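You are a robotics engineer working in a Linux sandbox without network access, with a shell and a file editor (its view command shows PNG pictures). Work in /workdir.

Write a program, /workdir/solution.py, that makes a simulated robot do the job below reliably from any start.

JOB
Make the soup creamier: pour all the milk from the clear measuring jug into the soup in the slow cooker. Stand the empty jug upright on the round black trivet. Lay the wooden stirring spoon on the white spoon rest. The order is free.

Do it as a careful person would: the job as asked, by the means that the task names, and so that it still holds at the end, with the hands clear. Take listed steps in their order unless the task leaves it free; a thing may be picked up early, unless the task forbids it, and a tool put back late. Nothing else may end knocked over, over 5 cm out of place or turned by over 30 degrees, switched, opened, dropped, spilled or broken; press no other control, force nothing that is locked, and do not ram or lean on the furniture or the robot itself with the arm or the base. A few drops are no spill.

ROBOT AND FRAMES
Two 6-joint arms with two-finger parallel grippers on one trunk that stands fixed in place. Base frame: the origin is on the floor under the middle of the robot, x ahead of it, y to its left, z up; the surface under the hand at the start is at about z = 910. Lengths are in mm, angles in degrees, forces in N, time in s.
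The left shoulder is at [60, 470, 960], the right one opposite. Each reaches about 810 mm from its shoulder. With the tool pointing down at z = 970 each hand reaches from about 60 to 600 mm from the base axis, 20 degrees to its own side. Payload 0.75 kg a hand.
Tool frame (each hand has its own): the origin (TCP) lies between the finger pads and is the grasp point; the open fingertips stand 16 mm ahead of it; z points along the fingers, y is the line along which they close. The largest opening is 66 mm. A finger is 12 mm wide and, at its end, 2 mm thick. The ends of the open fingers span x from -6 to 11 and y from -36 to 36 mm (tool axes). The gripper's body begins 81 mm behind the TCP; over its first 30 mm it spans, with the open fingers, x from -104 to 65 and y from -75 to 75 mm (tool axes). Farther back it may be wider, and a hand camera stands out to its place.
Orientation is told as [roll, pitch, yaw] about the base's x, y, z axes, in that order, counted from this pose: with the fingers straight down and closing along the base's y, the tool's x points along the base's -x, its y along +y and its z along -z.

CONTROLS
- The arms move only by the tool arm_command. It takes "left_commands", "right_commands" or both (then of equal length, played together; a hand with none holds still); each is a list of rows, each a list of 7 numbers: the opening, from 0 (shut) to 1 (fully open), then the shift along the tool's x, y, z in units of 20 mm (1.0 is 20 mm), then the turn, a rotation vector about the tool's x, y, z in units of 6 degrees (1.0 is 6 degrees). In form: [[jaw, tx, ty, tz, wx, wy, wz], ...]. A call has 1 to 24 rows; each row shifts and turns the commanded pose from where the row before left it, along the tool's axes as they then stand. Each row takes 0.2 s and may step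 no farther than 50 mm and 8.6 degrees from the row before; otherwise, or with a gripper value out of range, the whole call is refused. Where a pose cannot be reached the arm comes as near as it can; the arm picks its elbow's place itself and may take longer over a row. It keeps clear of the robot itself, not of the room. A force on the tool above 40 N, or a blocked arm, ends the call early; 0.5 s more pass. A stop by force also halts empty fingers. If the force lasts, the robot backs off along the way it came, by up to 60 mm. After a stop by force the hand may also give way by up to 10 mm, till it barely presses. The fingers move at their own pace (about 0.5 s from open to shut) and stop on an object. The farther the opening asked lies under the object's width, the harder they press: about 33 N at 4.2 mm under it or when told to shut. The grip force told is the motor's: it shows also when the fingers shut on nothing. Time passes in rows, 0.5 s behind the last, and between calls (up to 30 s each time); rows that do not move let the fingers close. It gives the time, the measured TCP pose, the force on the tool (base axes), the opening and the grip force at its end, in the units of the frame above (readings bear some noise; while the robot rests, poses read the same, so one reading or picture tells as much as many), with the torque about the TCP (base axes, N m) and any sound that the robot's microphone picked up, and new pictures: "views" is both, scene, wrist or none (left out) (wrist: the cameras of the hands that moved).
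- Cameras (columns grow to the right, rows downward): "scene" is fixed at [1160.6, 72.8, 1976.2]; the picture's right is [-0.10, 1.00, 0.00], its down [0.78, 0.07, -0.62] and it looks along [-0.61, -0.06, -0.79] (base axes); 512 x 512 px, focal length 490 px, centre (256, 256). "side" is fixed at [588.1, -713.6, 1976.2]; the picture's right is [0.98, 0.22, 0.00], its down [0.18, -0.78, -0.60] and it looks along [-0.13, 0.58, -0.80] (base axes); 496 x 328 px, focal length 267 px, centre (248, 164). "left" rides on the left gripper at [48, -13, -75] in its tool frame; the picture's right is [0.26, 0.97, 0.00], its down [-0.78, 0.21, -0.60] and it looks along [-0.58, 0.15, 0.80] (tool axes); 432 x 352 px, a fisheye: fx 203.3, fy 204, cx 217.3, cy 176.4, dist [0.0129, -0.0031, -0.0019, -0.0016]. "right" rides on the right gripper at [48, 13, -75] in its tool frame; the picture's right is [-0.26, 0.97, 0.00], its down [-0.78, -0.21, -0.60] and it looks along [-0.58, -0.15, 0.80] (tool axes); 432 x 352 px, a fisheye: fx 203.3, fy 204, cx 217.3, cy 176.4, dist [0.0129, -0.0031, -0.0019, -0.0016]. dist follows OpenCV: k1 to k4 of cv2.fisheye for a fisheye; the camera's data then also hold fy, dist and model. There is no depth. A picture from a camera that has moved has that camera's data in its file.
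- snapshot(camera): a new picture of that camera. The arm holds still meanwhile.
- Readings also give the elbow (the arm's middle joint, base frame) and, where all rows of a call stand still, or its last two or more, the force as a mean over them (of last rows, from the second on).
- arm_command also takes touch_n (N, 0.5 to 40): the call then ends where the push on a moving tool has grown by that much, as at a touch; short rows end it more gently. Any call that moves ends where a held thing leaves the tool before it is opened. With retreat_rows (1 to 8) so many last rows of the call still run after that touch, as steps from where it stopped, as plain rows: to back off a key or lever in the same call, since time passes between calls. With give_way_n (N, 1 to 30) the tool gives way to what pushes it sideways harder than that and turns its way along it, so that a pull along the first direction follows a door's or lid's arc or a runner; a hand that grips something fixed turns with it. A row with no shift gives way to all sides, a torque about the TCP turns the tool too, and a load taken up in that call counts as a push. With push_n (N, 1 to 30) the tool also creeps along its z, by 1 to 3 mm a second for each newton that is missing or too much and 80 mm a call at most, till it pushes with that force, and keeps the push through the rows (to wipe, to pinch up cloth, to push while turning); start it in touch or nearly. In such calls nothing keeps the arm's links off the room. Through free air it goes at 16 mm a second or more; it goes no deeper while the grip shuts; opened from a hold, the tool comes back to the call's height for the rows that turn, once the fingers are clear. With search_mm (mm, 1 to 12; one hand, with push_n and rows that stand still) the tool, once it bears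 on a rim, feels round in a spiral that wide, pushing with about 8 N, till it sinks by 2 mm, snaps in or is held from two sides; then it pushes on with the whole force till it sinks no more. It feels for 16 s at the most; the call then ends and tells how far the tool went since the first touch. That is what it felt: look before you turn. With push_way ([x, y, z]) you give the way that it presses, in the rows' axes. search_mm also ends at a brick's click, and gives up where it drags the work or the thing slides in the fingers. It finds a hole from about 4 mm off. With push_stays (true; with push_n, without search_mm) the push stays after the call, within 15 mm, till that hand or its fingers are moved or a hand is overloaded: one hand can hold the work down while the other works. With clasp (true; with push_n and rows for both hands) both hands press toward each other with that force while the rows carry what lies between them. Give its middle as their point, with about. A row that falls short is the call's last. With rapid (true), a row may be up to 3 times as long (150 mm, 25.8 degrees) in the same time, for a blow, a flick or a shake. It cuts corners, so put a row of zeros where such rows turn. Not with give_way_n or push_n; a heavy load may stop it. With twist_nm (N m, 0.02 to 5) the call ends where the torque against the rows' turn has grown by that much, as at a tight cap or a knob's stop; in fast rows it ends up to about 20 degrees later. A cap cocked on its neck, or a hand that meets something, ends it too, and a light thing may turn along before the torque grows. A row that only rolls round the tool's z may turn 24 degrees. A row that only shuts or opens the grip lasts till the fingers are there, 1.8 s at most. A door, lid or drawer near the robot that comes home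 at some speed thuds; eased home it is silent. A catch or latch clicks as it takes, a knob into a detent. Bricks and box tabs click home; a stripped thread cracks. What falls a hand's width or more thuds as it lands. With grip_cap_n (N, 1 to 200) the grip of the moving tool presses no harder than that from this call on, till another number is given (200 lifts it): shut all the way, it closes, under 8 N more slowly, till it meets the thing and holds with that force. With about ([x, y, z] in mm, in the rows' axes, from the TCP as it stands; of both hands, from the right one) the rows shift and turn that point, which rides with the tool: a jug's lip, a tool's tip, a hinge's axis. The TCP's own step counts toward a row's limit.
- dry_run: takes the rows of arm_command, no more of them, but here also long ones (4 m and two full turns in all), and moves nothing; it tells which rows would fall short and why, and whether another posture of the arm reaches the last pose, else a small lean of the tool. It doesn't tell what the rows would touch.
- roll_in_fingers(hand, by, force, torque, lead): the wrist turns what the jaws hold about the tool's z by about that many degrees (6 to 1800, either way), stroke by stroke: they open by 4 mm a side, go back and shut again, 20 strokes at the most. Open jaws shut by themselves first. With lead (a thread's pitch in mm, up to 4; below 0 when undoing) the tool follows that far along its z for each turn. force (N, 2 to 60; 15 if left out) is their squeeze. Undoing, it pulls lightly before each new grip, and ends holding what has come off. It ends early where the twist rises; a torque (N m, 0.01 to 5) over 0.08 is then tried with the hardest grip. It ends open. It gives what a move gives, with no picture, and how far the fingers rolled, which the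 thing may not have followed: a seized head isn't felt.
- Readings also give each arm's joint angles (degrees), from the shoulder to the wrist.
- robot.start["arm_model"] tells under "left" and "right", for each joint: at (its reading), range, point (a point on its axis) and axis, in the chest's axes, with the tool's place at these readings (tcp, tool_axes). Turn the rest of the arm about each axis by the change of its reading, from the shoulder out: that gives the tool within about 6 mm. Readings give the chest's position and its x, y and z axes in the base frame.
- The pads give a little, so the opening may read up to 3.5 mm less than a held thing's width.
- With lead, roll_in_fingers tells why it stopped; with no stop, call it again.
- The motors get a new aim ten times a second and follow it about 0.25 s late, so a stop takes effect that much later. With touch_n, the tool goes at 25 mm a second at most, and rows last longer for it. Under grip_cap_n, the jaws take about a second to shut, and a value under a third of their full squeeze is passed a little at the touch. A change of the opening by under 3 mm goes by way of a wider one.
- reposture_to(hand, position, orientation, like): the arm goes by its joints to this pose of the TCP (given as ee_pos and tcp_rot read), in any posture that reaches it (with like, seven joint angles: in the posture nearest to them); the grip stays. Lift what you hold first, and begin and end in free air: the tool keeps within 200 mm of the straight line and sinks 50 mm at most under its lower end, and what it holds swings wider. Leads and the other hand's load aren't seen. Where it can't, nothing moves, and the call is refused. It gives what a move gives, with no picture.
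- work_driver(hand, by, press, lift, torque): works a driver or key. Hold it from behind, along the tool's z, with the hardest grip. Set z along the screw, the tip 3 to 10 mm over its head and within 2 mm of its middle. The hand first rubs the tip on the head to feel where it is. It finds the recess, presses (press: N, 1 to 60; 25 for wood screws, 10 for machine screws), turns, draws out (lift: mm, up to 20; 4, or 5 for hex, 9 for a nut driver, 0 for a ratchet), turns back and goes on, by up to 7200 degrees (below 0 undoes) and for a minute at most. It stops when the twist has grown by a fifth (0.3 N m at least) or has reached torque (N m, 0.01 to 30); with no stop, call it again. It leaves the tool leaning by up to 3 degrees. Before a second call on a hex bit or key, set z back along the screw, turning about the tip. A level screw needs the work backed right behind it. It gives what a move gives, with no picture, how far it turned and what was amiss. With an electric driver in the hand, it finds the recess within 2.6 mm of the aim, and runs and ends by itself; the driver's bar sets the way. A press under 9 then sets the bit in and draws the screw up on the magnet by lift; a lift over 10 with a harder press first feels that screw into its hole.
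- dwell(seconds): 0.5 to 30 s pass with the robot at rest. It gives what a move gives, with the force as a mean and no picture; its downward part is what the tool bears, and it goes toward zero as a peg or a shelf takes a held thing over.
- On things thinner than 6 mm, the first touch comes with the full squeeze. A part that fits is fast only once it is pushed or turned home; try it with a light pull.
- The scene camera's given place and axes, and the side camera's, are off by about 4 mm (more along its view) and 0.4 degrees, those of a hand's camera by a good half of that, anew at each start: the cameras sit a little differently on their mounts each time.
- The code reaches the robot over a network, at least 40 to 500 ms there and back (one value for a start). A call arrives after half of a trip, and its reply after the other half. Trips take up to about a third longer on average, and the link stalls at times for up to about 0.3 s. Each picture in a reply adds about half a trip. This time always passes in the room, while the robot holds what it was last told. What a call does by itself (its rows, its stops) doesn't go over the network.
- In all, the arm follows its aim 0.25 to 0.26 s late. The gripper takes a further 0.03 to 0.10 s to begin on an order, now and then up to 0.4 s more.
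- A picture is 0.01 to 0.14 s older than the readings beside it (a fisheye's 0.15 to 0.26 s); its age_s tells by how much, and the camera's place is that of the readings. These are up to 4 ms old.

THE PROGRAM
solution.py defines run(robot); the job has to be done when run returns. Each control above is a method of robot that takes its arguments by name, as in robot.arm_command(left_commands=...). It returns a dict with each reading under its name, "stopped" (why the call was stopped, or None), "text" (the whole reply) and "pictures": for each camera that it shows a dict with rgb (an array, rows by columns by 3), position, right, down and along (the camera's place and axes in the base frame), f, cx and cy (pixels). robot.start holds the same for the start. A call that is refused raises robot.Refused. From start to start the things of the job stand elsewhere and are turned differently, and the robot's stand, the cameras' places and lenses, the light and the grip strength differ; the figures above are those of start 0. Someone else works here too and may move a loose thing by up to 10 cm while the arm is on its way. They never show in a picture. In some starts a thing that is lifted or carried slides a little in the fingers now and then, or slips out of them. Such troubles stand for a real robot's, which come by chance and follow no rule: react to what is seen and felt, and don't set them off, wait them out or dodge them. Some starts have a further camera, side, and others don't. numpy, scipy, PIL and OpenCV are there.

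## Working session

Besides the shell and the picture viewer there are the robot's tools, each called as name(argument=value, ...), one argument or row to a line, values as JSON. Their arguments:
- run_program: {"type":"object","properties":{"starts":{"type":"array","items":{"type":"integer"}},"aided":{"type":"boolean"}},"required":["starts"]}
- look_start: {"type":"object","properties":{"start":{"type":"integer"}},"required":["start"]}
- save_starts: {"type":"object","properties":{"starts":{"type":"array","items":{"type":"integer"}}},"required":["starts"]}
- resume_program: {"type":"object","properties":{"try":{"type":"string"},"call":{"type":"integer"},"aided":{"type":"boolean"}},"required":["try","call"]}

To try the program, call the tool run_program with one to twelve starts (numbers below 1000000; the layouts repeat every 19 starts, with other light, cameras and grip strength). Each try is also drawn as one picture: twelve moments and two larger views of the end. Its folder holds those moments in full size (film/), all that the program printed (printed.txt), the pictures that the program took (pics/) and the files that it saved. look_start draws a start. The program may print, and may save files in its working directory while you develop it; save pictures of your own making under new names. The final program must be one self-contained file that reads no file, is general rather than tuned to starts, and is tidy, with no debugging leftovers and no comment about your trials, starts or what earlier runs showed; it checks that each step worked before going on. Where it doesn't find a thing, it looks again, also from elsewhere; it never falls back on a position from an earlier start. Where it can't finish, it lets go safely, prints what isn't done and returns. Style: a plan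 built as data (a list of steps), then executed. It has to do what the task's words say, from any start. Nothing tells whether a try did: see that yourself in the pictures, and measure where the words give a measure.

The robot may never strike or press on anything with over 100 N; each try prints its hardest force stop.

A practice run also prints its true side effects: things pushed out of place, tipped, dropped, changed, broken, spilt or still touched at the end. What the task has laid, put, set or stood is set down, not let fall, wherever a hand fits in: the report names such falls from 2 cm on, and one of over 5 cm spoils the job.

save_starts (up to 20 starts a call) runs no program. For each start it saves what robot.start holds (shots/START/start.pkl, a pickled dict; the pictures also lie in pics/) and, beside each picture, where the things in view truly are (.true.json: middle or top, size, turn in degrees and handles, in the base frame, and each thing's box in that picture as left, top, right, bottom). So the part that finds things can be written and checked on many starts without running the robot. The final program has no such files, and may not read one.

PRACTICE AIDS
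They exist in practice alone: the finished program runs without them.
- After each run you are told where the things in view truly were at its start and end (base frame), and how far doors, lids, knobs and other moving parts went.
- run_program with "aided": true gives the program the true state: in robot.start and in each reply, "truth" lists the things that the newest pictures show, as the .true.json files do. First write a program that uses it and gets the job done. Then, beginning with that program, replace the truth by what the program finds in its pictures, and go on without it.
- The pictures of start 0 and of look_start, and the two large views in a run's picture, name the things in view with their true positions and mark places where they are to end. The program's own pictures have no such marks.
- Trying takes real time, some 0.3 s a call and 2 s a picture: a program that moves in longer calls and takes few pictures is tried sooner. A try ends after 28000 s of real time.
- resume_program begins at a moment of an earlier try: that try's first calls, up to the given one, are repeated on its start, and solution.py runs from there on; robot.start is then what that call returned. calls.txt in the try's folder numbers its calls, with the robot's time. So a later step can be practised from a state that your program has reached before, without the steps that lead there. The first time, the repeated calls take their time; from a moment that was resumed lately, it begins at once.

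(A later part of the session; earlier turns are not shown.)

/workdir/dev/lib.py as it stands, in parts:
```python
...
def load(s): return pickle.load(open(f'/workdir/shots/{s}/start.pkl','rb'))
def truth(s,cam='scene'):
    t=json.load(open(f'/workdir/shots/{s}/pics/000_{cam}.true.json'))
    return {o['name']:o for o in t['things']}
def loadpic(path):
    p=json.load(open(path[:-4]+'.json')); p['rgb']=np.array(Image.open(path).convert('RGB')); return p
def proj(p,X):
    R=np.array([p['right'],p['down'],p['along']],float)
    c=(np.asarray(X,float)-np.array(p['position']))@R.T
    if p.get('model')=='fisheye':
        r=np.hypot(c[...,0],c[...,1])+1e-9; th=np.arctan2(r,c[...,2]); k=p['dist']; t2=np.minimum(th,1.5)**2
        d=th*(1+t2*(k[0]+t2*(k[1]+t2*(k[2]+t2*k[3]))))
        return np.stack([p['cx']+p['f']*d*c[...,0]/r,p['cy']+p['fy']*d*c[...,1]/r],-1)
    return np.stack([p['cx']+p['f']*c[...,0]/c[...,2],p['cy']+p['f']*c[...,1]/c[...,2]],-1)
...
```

View /workdir/dev/c.png

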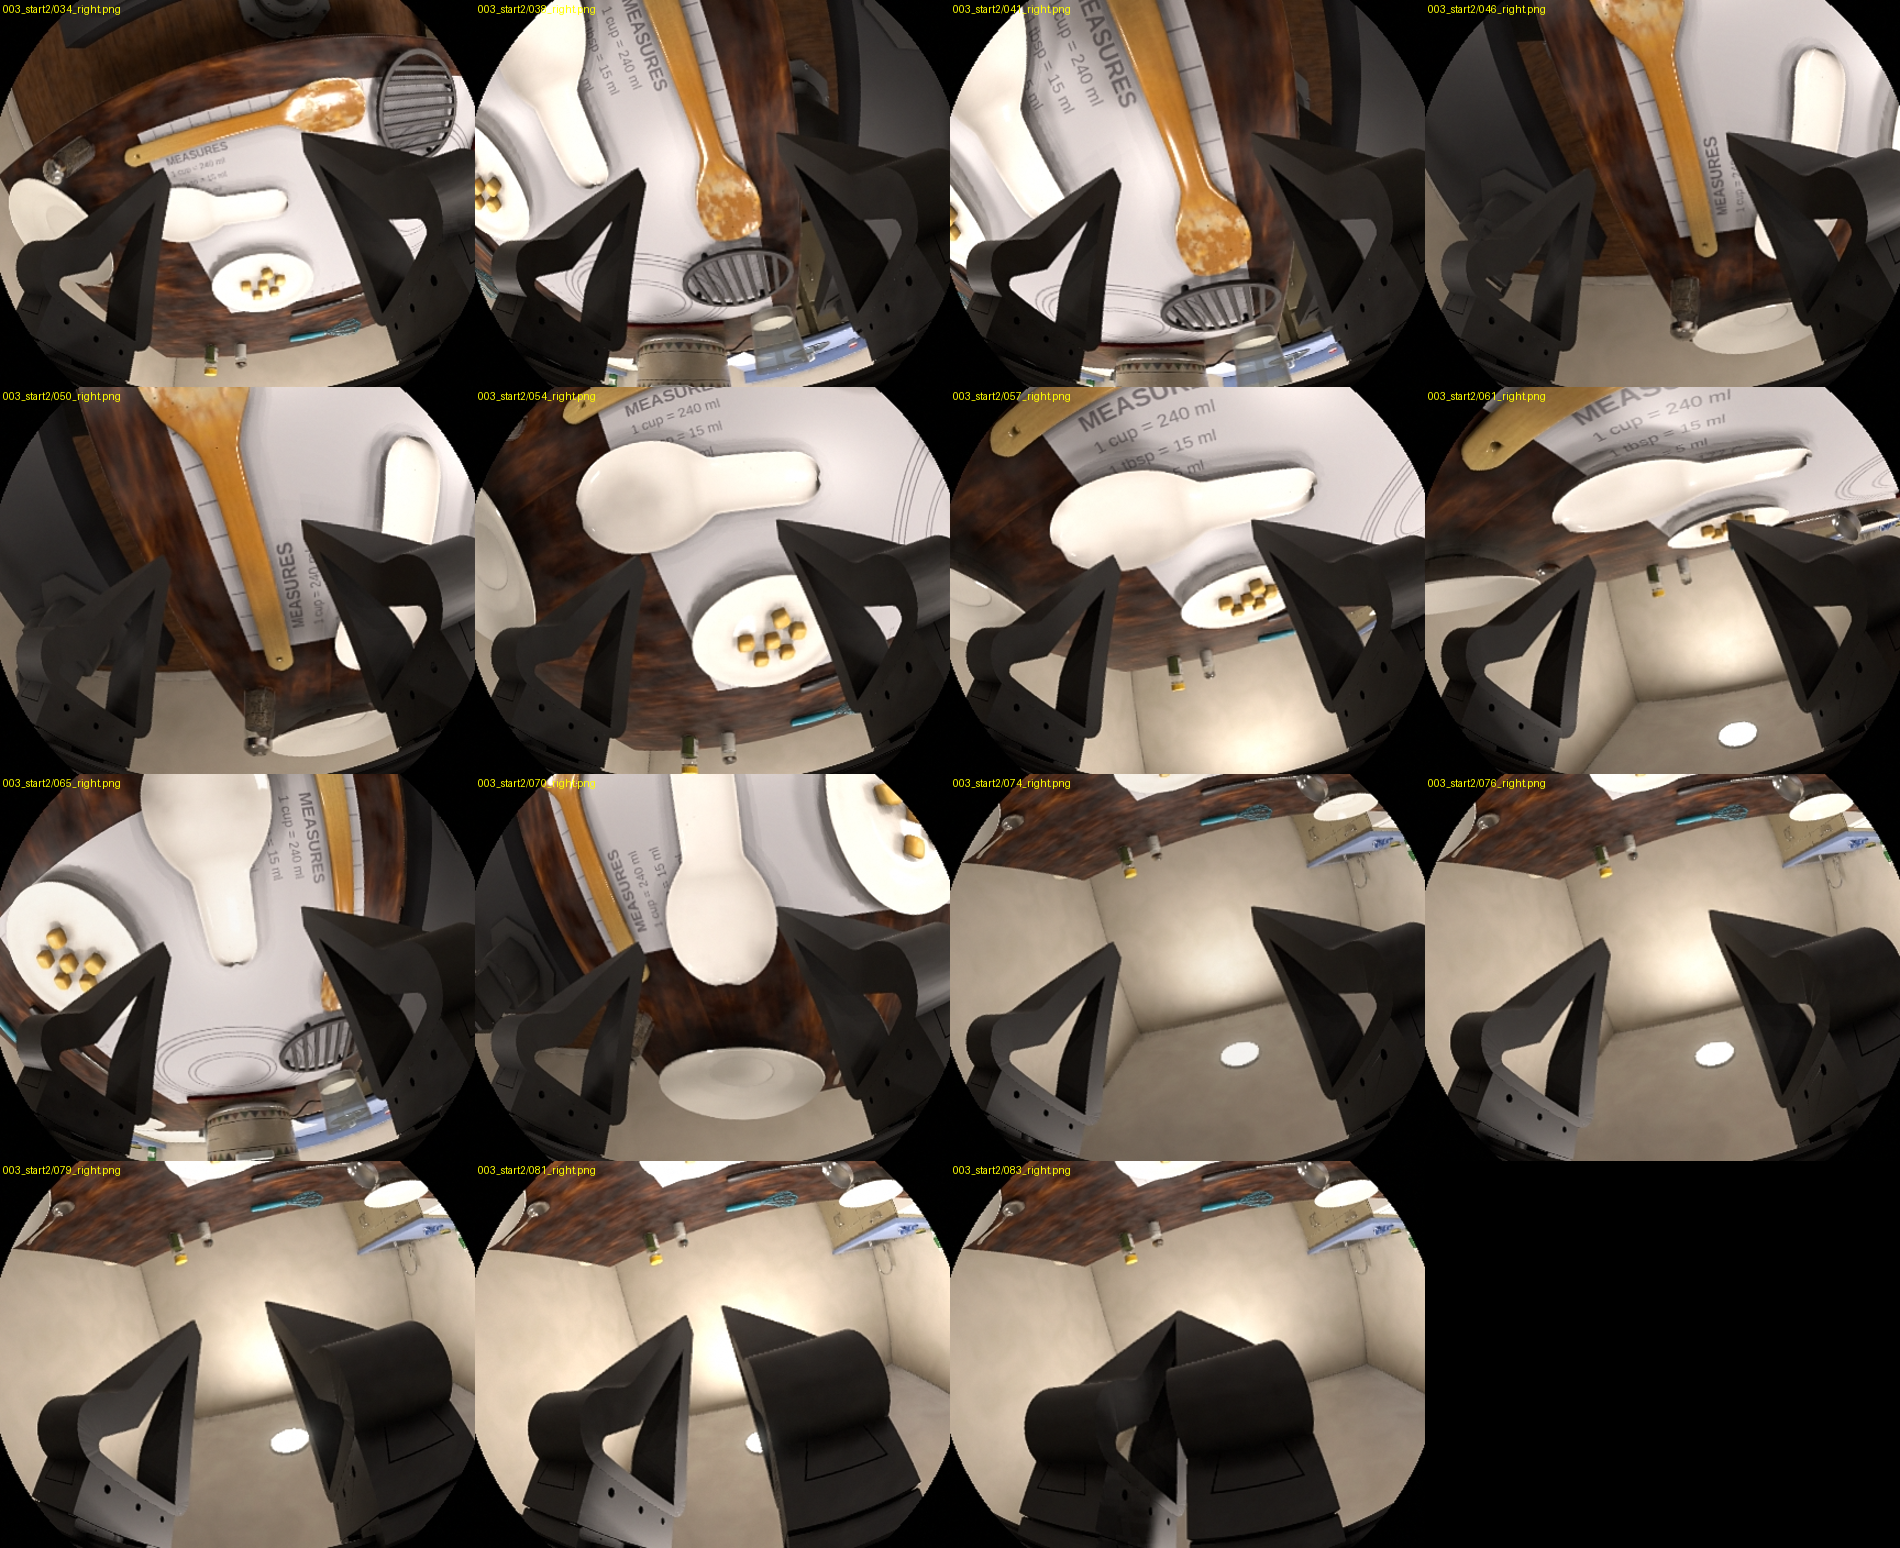

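```bash
cd /workdir; cat > dev/grid.py <<'E'
import sys
from PIL import Image,ImageDraw
import numpy as np
S=2.2; out=[]
for f in sys.argv[1:]:
    i=Image.open(f).convert('RGB'); i=Image.fromarray(np.uint8(255*(np.array(i)/255.)**0.6)); i=i.resize((int(i.width*S),int(i.height*S)),Image.BICUBIC); d=ImageDraw.Draw(i)
    for x in range(0,432,20):
        for y in range(0,352,20): d.point([((x+.5)*S+a,(y+.5)*S+b) for a in(0,1) for b in(0,1)],fill=(255,0,0))
        d.text((x*S,0),str(x),fill=(0,255,0))
    for y in range(0,352,20): d.text((0,y*S),str(y),fill=(0,255,0))
    out.append(np.array(i))
Image.fromarray(np.vstack([np.hstack(out[i:i+2]) for i in range(0,len(out),2)])).save('/workdir/dev/c.png')
E
P=runs/003_start2/pics; python3 dev/grid.py $P/074_right.png $P/079_right.png
```

```text
(no output)
```

View /workdir/dev/c.png

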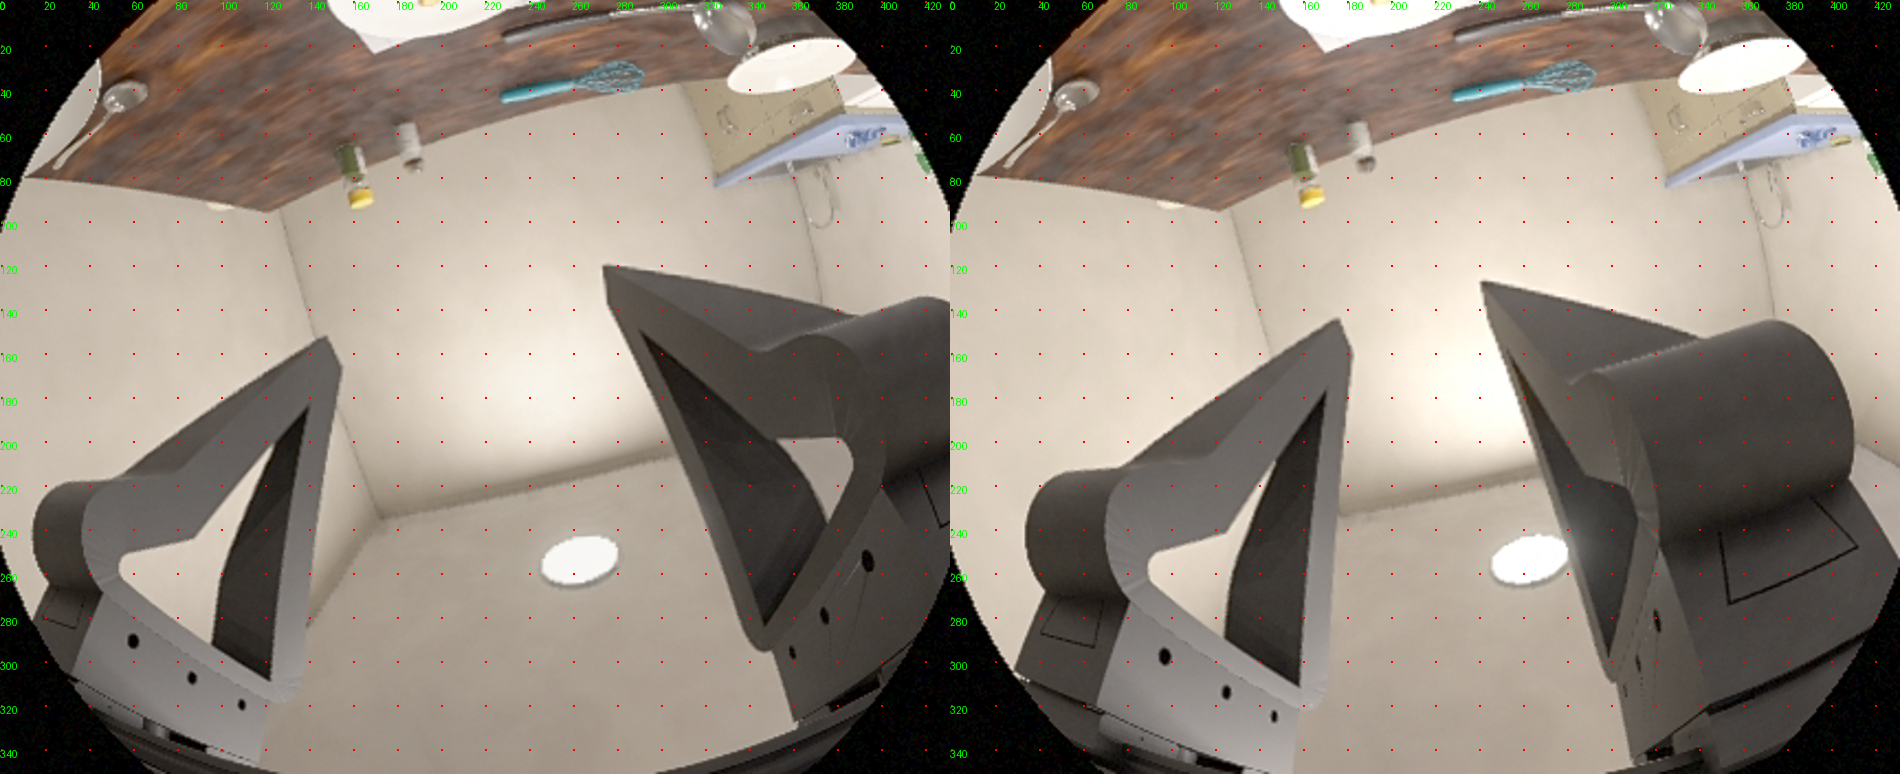

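```bash
cd /workdir/dev; cat > t3.py <<'E'
from lib import *
from scipy.optimize import least_squares
np.set_printoptions(suppress=True,precision=1)
cam=dict(position=[48,13,-75],right=[-0.259,0.966,0],down=[-0.776,-0.208,-0.596],along=[-0.576,-0.154,0.803],f=203.3,fy=204,cx=217.3,cy=176.4,dist=[0.0129,-0.0031,-0.0019,-0.0016],model='fisheye')
V={'tip1':[(326,336),(604,265),(388,319),(531,281)],'tip2':[(342,368),(608,303),(402,352),(538,316)],'base':[(290,703),(765,652),(365,710),(663,682)],'notch':[(183,474),(760,352),(258,455),(620,385)],'onotch':[(118,478),(860,315),(172,468),(750,338)],'kb':[(102,592),(884,487),(180,600),(710,540)],'kbo':[(48,585),None,(96,592),(900,478)],'ktop':[(120,480),(820,335),(180,470),(652,372)],'ktopo':[(65,483),(925,297),(110,472),(825,320)],'kmid':[(82,530),(885,430),(155,540),(700,470)],'kmido':[(33,530),None,(75,535),(905,430)],'foot':[(258,760),(795,722),(342,770),(683,760)]}
for k,v in V.items():
    def res(x): return np.concatenate([proj(cam,[x[0],s*(w/2+x[1]),x[2]])-(np.array(u)/2.2-.5) for u,(s,w) in zip(v,[(-1,66),(1,66),(-1,32.7),(1,32.7)]) if u])
    r=least_squares(res,[0,0,0]); print(k,r.x,np.abs(r.fun).max().round(1))
# ortho of spoon and rest
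def oo(p,z,c,yaw,hl,hw,S=4):
    u,v=np.meshgrid(np.arange(-hl,hl,1/S),np.arange(-hw,hw,1/S)); a=np.radians(yaw)
    X=np.stack([c[0]+u*np.cos(a)-v*np.sin(a),c[1]+u*np.sin(a)+v*np.cos(a),u*0+z],-1); uv=proj(p,X).astype(np.float32)
    im=cv2.remap(p['rgb'],uv[...,0],uv[...,1],cv2.INTER_CUBIC)
    for x in range(-hl,hl,10):
        for y in range(-hw,hw,10): cv2.circle(im,((x+hl)*S,(y+hw)*S),2 if x%50==0 and y%50==0 else 1,(255,0,0),-1)
    return im
P='../runs/003_start2/pics/'
a=[oo(loadpic(P+f'{n:03d}_right.png'),917,[399,-350],90,200,50) for n in(34,38,46)]
b=[oo(loadpic(P+f'{n:03d}_right.png'),930,[508,-420],-98,200,70) for n in(54,)]
Image.fromarray(np.vstack(a+b)).save('c.png')
E
python3 t3.py
```

```text
tip1 [13.2 -2.8  4.2] 4.1
tip2 [ 5.3 -3.   3.9] 4.1
base [-17.7   4.9 -59.6] 4.0
notch [ 20.7   3.3 -41. ] 5.1
onotch [ 22.8  17.1 -41.6] 4.0
kb [ 21.5   5.1 -60.6] 5.0
kbo [ 21.9  21.9 -61. ] 1.6
ktop [ 27.9   4.2 -49.5] 8.5
ktopo [ 27.6  21.4 -47.3] 4.3
kmid [ 26.6   4.5 -58.2] 9.0
kmido [ 27.4  20.4 -59.2] 7.3
foot [-12.5   4.7 -71.3] 4.5
```

View /workdir/dev/c.png

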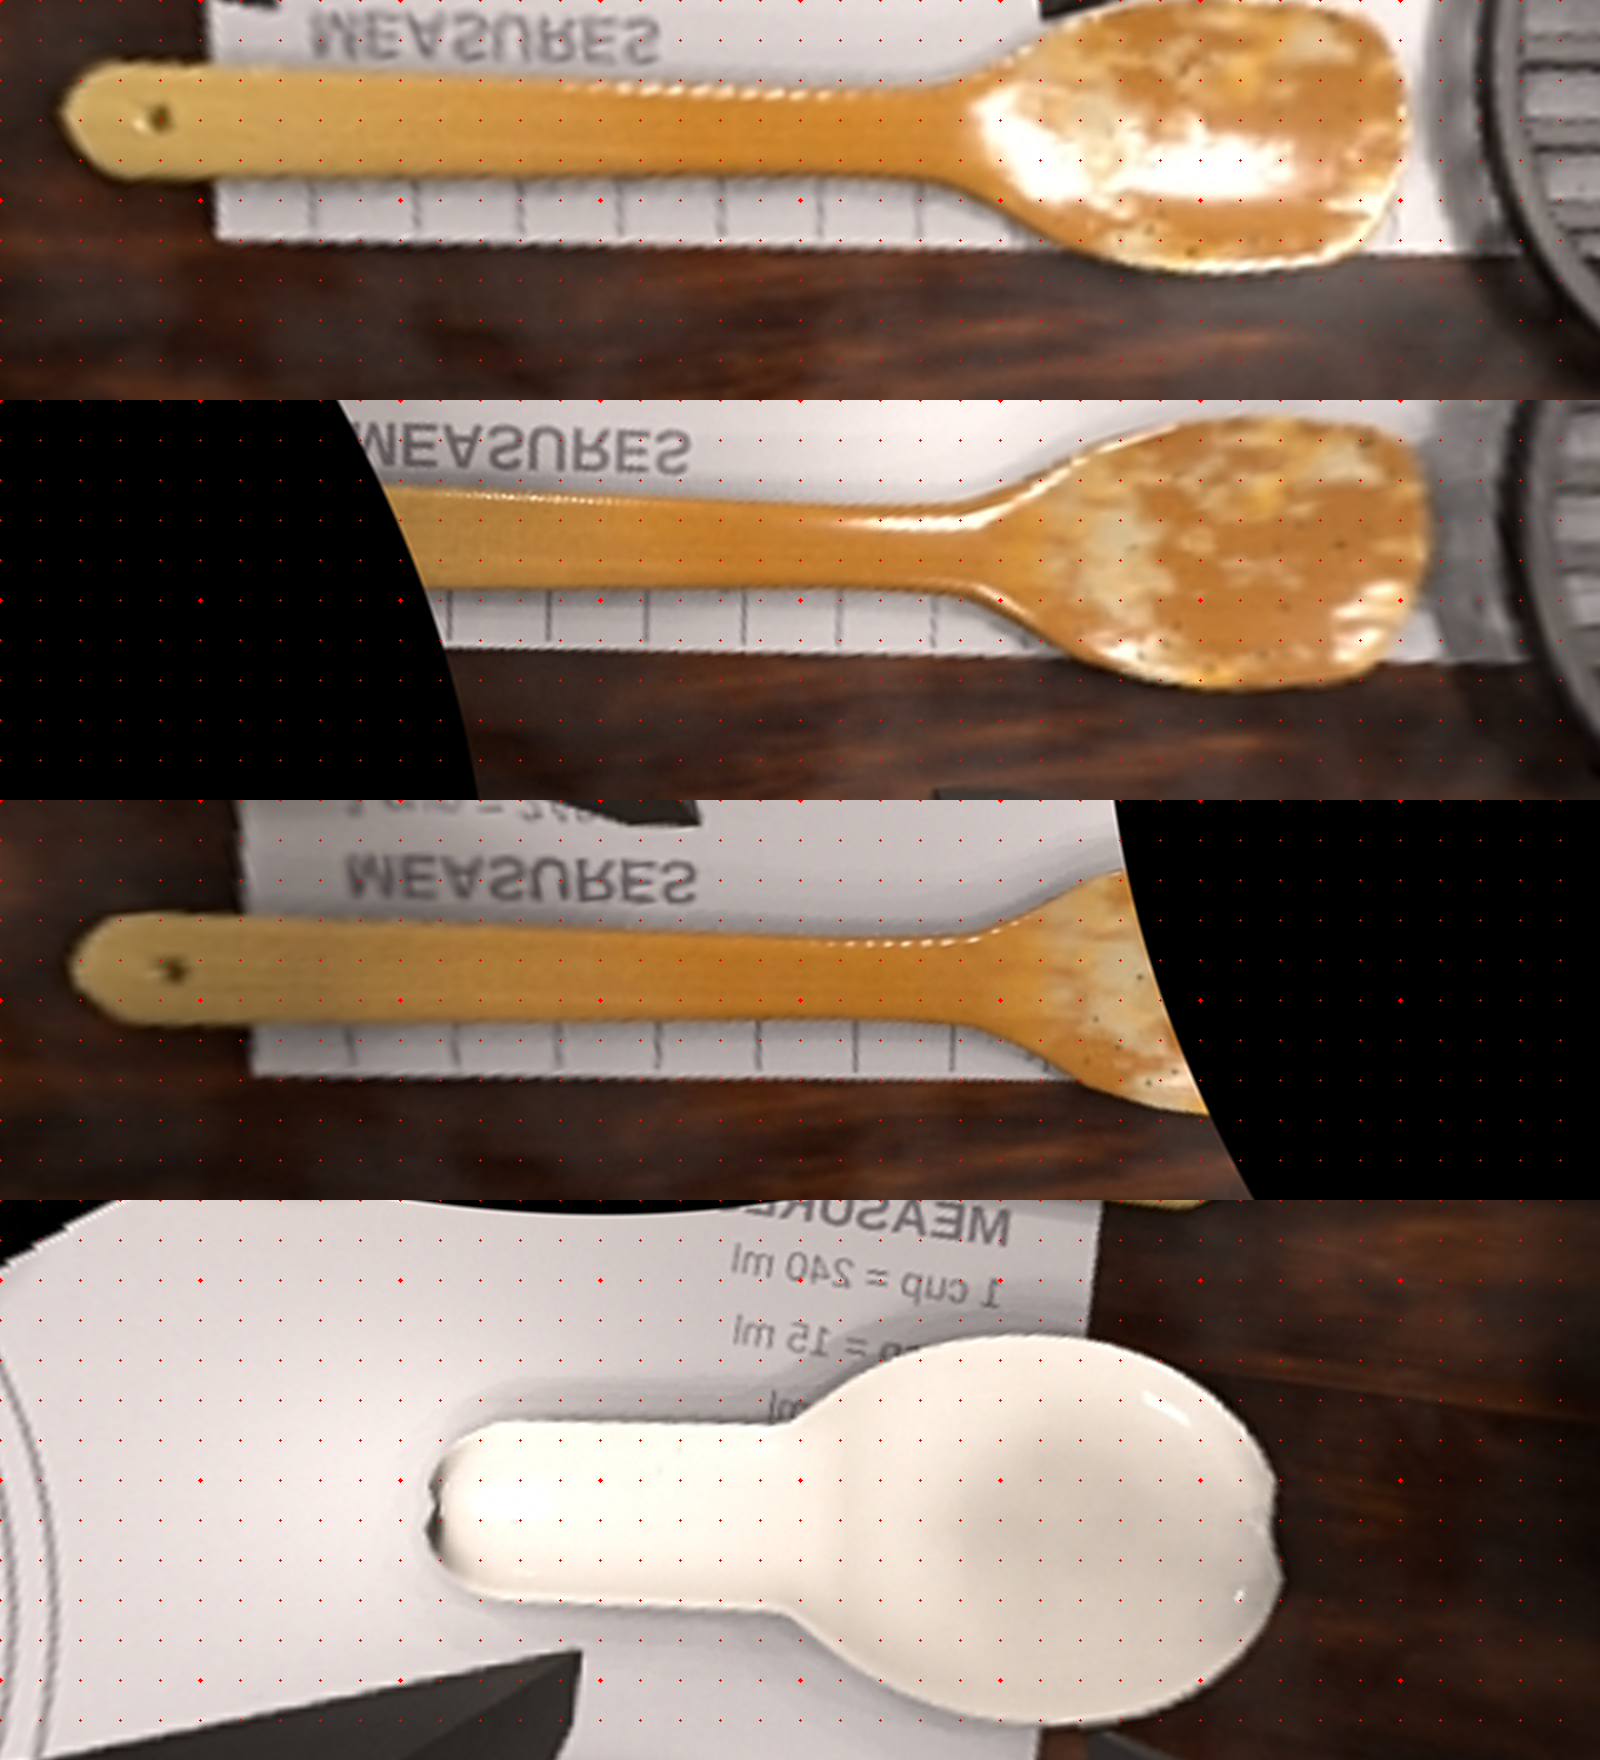

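```bash
cd /workdir/dev; cat >> lib.py <<'E'
def oo(p,z,c,yaw,hl,hw,S=4,step=10):
    u,v=np.meshgrid(np.arange(-hl,hl,1/S),np.arange(-hw,hw,1/S)); a=np.radians(yaw)
    X=np.stack([c[0]+u*np.cos(a)-v*np.sin(a),c[1]+u*np.sin(a)+v*np.cos(a),u*0+z],-1); uv=proj(p,X).astype(np.float32)
    im=cv2.remap(p['rgb'],uv[...,0],uv[...,1],cv2.INTER_CUBIC)
    for x in range(-hl,hl,step):
        for y in range(-hw,hw,step): cv2.circle(im,(int((x+hl)*S),int((y+hw)*S)),2 if x%50==0 and y%50==0 else 0,(255,0,0),-1)
    return im
E
cat > t4.py <<'E'
from lib import *
a=[oo(load(s)['pictures']['scene'],1125,truth(s)['stoneware crock']['centre'],76,250,170,1.6) for s in(8,17,7,13)]
b=[oo(load(s)['pictures']['scene'],927,truth(s)['trivet']['centre'],0,125,125,1.6) for s in(8,17,7,13)]
Image.fromarray(np.vstack([np.hstack(a[:2]),np.hstack(a[2:]),np.hstack(b)])).save('c.png')
E
python3 t4.py
```

```text
(no output)
```

View /workdir/dev/c.png

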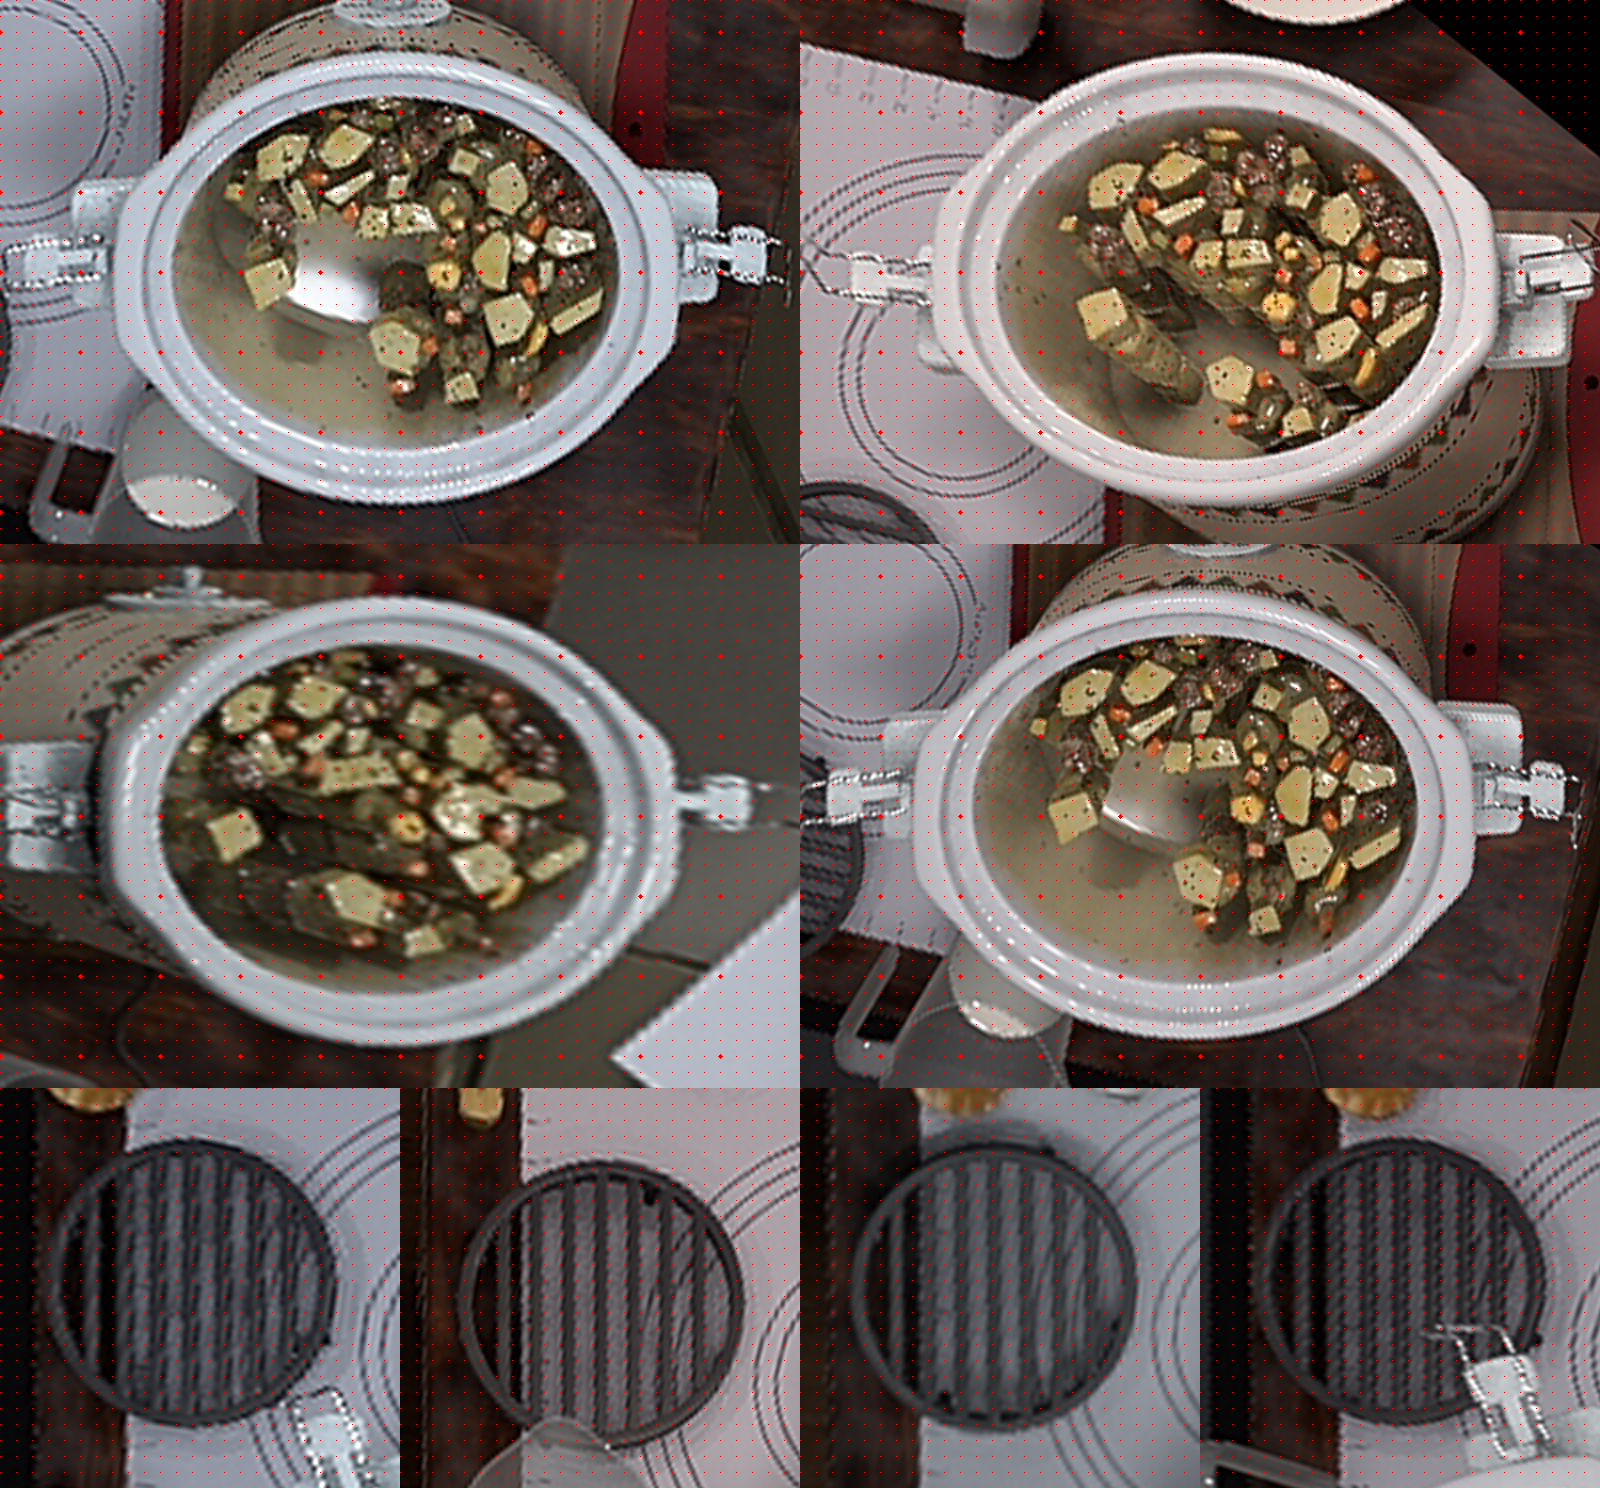

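save_starts(
  starts=[20,21,22,23,24,25,26,27,28,29,30,31,32,33,34,35,36,37,38,39],
)

```text
shots/20: start.pkl, pics/000_scene.true.json, pics/000_right.true.json, pics/000_left.true.json, pics/000_side.true.json
shots/21: start.pkl, pics/000_scene.true.json, pics/000_right.true.json, pics/000_left.true.json, pics/000_side.true.json
shots/22: start.pkl, pics/000_scene.true.json, pics/000_right.true.json, pics/000_left.true.json, pics/000_side.true.json
shots/23: start.pkl, pics/000_scene.true.json, pics/000_right.true.json, pics/000_left.true.json, pics/000_side.true.json
shots/24: start.pkl, pics/000_scene.true.json, pics/000_right.true.json, pics/000_left.true.json, pics/000_side.true.json
shots/25: start.pkl, pics/000_scene.true.json, pics/000_right.true.json, pics/000_left.true.json, pics/000_side.true.json
shots/26: start.pkl, pics/000_scene.true.json, pics/000_right.true.json, pics/000_left.true.json, pics/000_side.true.json
shots/27: start.pkl, pics/000_scene.true.json, pics/000_right.true.json, pics/000_left.true.json, pics/000_side.true.json
shots/28: start.pkl, pics/000_scene.true.json, pics/000_right.true.json, pics/000_left.true.json, pics/000_side.true.json
shots/29: start.pkl, pics/000_scene.true.json, pics/000_right.true.json, pics/000_left.true.json, pics/000_side.true.json
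shots/30: start.pkl, pics/000_scene.true.json, pics/000_right.true.json, pics/000_left.true.json, pics/000_side.true.json
shots/31: start.pkl, pics/000_scene.true.json, pics/000_right.true.json, pics/000_left.true.json, pics/000_side.true.json
shots/32: start.pkl, pics/000_scene.true.json, pics/000_right.true.json, pics/000_left.true.json, pics/000_side.true.json
shots/33: start.pkl, pics/000_scene.true.json, pics/000_right.true.json, pics/000_left.true.json, pics/000_side.true.json
shots/34: start.pkl, pics/000_scene.true.json, pics/000_right.true.json, pics/000_left.true.json, pics/000_side.true.json
shots/35: start.pkl, pics/000_scene.true.json, pics/000_right.true.json, pics/000_left.true.json, pics/000_side.true.json
shots/36: start.pkl, pics/000_scene.true.json, pics/000_right.true.json, pics/000_left.true.json, pics/000_side.true.json
shots/37: start.pkl, pics/000_scene.true.json, pics/000_right.true.json, pics/000_left.true.json, pics/000_side.true.json
shots/38: start.pkl, pics/000_scene.true.json, pics/000_right.true.json, pics/000_left.true.json, pics/000_side.true.json
shots/39: start.pkl, pics/000_scene.true.json, pics/000_right.true.json, pics/000_left.true.json, pics/000_side.true.json
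```

save_starts(
  starts=[40,41,42,43,44,45,46,47,48,49,50,51,52,53,54,55,56,57,58,59],
)

```text
shots/40: start.pkl, pics/000_scene.true.json, pics/000_right.true.json, pics/000_left.true.json, pics/000_side.true.json
shots/41: start.pkl, pics/000_scene.true.json, pics/000_right.true.json, pics/000_left.true.json, pics/000_side.true.json
shots/42: start.pkl, pics/000_scene.true.json, pics/000_right.true.json, pics/000_left.true.json, pics/000_side.true.json
shots/43: start.pkl, pics/000_scene.true.json, pics/000_right.true.json, pics/000_left.true.json, pics/000_side.true.json
shots/44: start.pkl, pics/000_scene.true.json, pics/000_right.true.json, pics/000_left.true.json, pics/000_side.true.json
shots/45: start.pkl, pics/000_scene.true.json, pics/000_right.true.json, pics/000_left.true.json, pics/000_side.true.json
shots/46: start.pkl, pics/000_scene.true.json, pics/000_right.true.json, pics/000_left.true.json, pics/000_side.true.json
shots/47: start.pkl, pics/000_scene.true.json, pics/000_right.true.json, pics/000_left.true.json, pics/000_side.true.json
shots/48: start.pkl, pics/000_scene.true.json, pics/000_right.true.json, pics/000_left.true.json, pics/000_side.true.json
shots/49: start.pkl, pics/000_scene.true.json, pics/000_right.true.json, pics/000_left.true.json, pics/000_side.true.json
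shots/50: start.pkl, pics/000_scene.true.json, pics/000_right.true.json, pics/000_left.true.json, pics/000_side.true.json
shots/51: start.pkl, pics/000_scene.true.json, pics/000_right.true.json, pics/000_left.true.json, pics/000_side.true.json
shots/52: start.pkl, pics/000_scene.true.json, pics/000_right.true.json, pics/000_left.true.json, pics/000_side.true.json
shots/53: start.pkl, pics/000_scene.true.json, pics/000_right.true.json, pics/000_left.true.json, pics/000_side.true.json
shots/54: start.pkl, pics/000_scene.true.json, pics/000_right.true.json, pics/000_left.true.json, pics/000_side.true.json
shots/55: start.pkl, pics/000_scene.true.json, pics/000_right.true.json, pics/000_left.true.json, pics/000_side.true.json
shots/56: start.pkl, pics/000_scene.true.json, pics/000_right.true.json, pics/000_left.true.json, pics/000_side.true.json
shots/57: start.pkl, pics/000_scene.true.json, pics/000_right.true.json, pics/000_left.true.json, pics/000_side.true.json
shots/58: start.pkl, pics/000_scene.true.json, pics/000_right.true.json, pics/000_left.true.json, pics/000_side.true.json
shots/59: start.pkl, pics/000_scene.true.json, pics/000_right.true.json, pics/000_left.true.json, pics/000_side.true.json
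```

save_starts(
  starts=[60,61,62,63,64,65,66,67,68,69,70,71,72,73,74,75,76,77,78,79],
)

```text
shots/60: start.pkl, pics/000_scene.true.json, pics/000_right.true.json, pics/000_left.true.json, pics/000_side.true.json
shots/61: start.pkl, pics/000_scene.true.json, pics/000_right.true.json, pics/000_left.true.json, pics/000_side.true.json
shots/62: start.pkl, pics/000_scene.true.json, pics/000_right.true.json, pics/000_left.true.json, pics/000_side.true.json
shots/63: start.pkl, pics/000_scene.true.json, pics/000_right.true.json, pics/000_left.true.json, pics/000_side.true.json
shots/64: start.pkl, pics/000_scene.true.json, pics/000_right.true.json, pics/000_left.true.json, pics/000_side.true.json
shots/65: start.pkl, pics/000_scene.true.json, pics/000_right.true.json, pics/000_left.true.json, pics/000_side.true.json
shots/66: start.pkl, pics/000_scene.true.json, pics/000_right.true.json, pics/000_left.true.json, pics/000_side.true.json
shots/67: start.pkl, pics/000_scene.true.json, pics/000_right.true.json, pics/000_left.true.json, pics/000_side.true.json
shots/68: start.pkl, pics/000_scene.true.json, pics/000_right.true.json, pics/000_left.true.json, pics/000_side.true.json
shots/69: start.pkl, pics/000_scene.true.json, pics/000_right.true.json, pics/000_left.true.json, pics/000_side.true.json
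shots/70: start.pkl, pics/000_scene.true.json, pics/000_right.true.json, pics/000_left.true.json, pics/000_side.true.json
shots/71: start.pkl, pics/000_scene.true.json, pics/000_right.true.json, pics/000_left.true.json, pics/000_side.true.json
shots/72: start.pkl, pics/000_scene.true.json, pics/000_right.true.json, pics/000_left.true.json, pics/000_side.true.json
shots/73: start.pkl, pics/000_scene.true.json, pics/000_right.true.json, pics/000_left.true.json, pics/000_side.true.json
shots/74: start.pkl, pics/000_scene.true.json, pics/000_right.true.json, pics/000_left.true.json, pics/000_side.true.json
shots/75: start.pkl, pics/000_scene.true.json, pics/000_right.true.json, pics/000_left.true.json, pics/000_side.true.json
shots/76: start.pkl, pics/000_scene.true.json, pics/000_right.true.json, pics/000_left.true.json, pics/000_side.true.json
shots/77: start.pkl, pics/000_scene.true.json, pics/000_right.true.json, pics/000_left.true.json, pics/000_side.true.json
shots/78: start.pkl, pics/000_scene.true.json, pics/000_right.true.json, pics/000_left.true.json, pics/000_side.true.json
shots/79: start.pkl, pics/000_scene.true.json, pics/000_right.true.json, pics/000_left.true.json, pics/000_side.true.json
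```

```bash
cd /workdir/dev; python3 - <<'E'
from lib import *
W=Image.new('RGB',(256*8,256*5))
for s in range(20,80):
    d=load(s); T=truth(s)
    ks=['measuring jug','stoneware crock','trivet','wooden spoon','spoon rest']
    T0=truth(s%19)
    print(s,'side' in d['pictures'],np.round(d['pictures']['scene']['position']),[k for k in ks if k not in T],[k for k in ks if k in T and T[k]['centre']!=T0[k]['centre']], d['pictures']['left']['f'],d['pictures']['left']['rgb'].shape)
    if s<60: W.paste(Image.fromarray(d['pictures']['scene']['rgb']).resize((256,256),Image.LANCZOS),(((s-20)%8)*256,((s-20)//8)*256))
W.save('c.png')
E
```

```text
20 True [ 349. -836. 2258.] [] [] 203.3 (352, 432, 3)
21 True [ 223. -564. 2049.] [] [] 203.3 (352, 432, 3)
22 True [ 422.  698. 1962.] [] [] 203.3 (352, 432, 3)
23 True [ 526.  802. 1811.] [] [] 203.3 (352, 432, 3)
24 True [ 433.  711. 1926.] [] [] 203.3 (352, 432, 3)
25 True [  78.  675. 1841.] [] [] 203.3 (352, 432, 3)
26 True [1166. -522. 1779.] [] [] 203.3 (352, 432, 3)
27 True [1112. -149. 1998.] [] [] 203.3 (352, 432, 3)
28 True [1128.  112. 1990.] [] [] 203.3 (352, 432, 3)
29 True [ 177.  607. 1996.] [] [] 203.3 (352, 432, 3)
30 True [ 869.  618. 1902.] [] [] 203.3 (352, 432, 3)
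31 True [1130.  -76. 1995.] [] [] 203.3 (352, 432, 3)
32 True [1128.  439. 2306.] [] [] 203.3 (352, 432, 3)
33 True [ 860. -796. 1692.] [] [] 203.3 (352, 432, 3)
34 True [ 431.  654. 1996.] [] [] 203.3 (352, 432, 3)
35 True [1066.   40. 1995.] [] [] 203.3 (352, 432, 3)
36 True [ 962.  706. 1733.] [] [] 203.3 (352, 432, 3)
37 True [ 208.  638. 1987.] [] [] 203.3 (352, 432, 3)
38 True [ 294.  606. 1994.] [] [] 203.3 (352, 432, 3)
39 True [ 388.  770. 1878.] [] [] 203.3 (352, 432, 3)
40 True [ 692.  671. 1928.] [] [] 203.3 (352, 432, 3)
41 True [ 676. -570. 1998.] [] [] 203.3 (352, 432, 3)
42 True [1068. -103. 2039.] [] [] 203.3 (352, 432, 3)
43 True [ 993.  535. 1874.] [] [] 203.3 (352, 432, 3)
44 True [ 110.  608. 1930.] [] [] 203.3 (352, 432, 3)
45 True [ 444.  727. 1905.] [] [] 203.3 (352, 432, 3)
46 True [ 989.  704. 2248.] [] [] 203.3 (352, 432, 3)
47 True [ 483.  744. 1931.] [] [] 203.3 (352, 432, 3)
48 True [ 506.  816. 2315.] [] [] 203.3 (352, 432, 3)
49 True [ 389. -616. 2036.] [] [] 203.3 (352, 432, 3)
50 True [1162.  114. 1959.] [] [] 203.3 (352, 432, 3)
51 True [  74.  686. 1880.] [] [] 203.3 (352, 432, 3)
52 True [1018.  698. 1744.] [] [] 203.3 (352, 432, 3)
53 True [ 686.  635. 1984.] [] [] 203.3 (352, 432, 3)
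54 True [ 390.  694. 1967.] [] [] 203.3 (352, 432, 3)
55 True [1363. -160. 1699.] [] [] 203.3 (352, 432, 3)
56 True [  -9. -529. 1955.] [] [] 203.3 (352, 432, 3)
57 True [1148. -233. 1969.] [] [] 203.3 (352, 432, 3)
58 True [ 906.  646. 1914.] [] [] 203.3 (352, 432, 3)
59 True [  59.  643. 1858.] [] [] 203.3 (352, 432, 3)
60 True [1011.   37. 2040.] [] [] 203.3 (352, 432, 3)
61 True [ 998.  919. 2059.] [] [] 203.3 (352, 432, 3)
62 True [ 328.  624. 2001.] [] [] 203.3 (352, 432, 3)
63 True [ 986.  753. 2235.] [] [] 203.3 (352, 432, 3)
64 True [1041.  468. 1910.] [] [] 203.3 (352, 432, 3)
65 True [1121.  214. 1952.] [] [] 203.3 (352, 432, 3)
66 True [ 994.  314. 2038.] [] [] 203.3 (352, 432, 3)
67 True [1130.  790. 2094.] [] [] 203.3 (352, 432, 3)
68 True [ 258.  738. 1850.] [] [] 203.3 (352, 432, 3)
69 True [1356.  -17. 1737.] [] [] 203.3 (352, 432, 3)
70 True [  53.  634. 1916.] [] [] 203.3 (352, 432, 3)
71 True [1358.   64. 2259.] [] [] 203.3 (352, 432, 3)
72 True [ -29.  584. 1881.] [] [] 203.3 (352, 432, 3)
73 True [ 386.  611. 2034.] [] [] 203.3 (352, 432, 3)
74 True [1105.   45. 2016.] [] [] 203.3 (352, 432, 3)
75 True [1017. -641. 1728.] [] [] 203.3 (352, 432, 3)
76 True [1026. -745. 1717.] [] [] 203.3 (352, 432, 3)
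77 True [ 448. -708. 1912.] [] [] 203.3 (352, 432, 3)
78 True [ 421. -649. 2028.] [] [] 203.3 (352, 432, 3)
79 True [1069. -185. 1970.] [] [] 203.3 (352, 432, 3)
```

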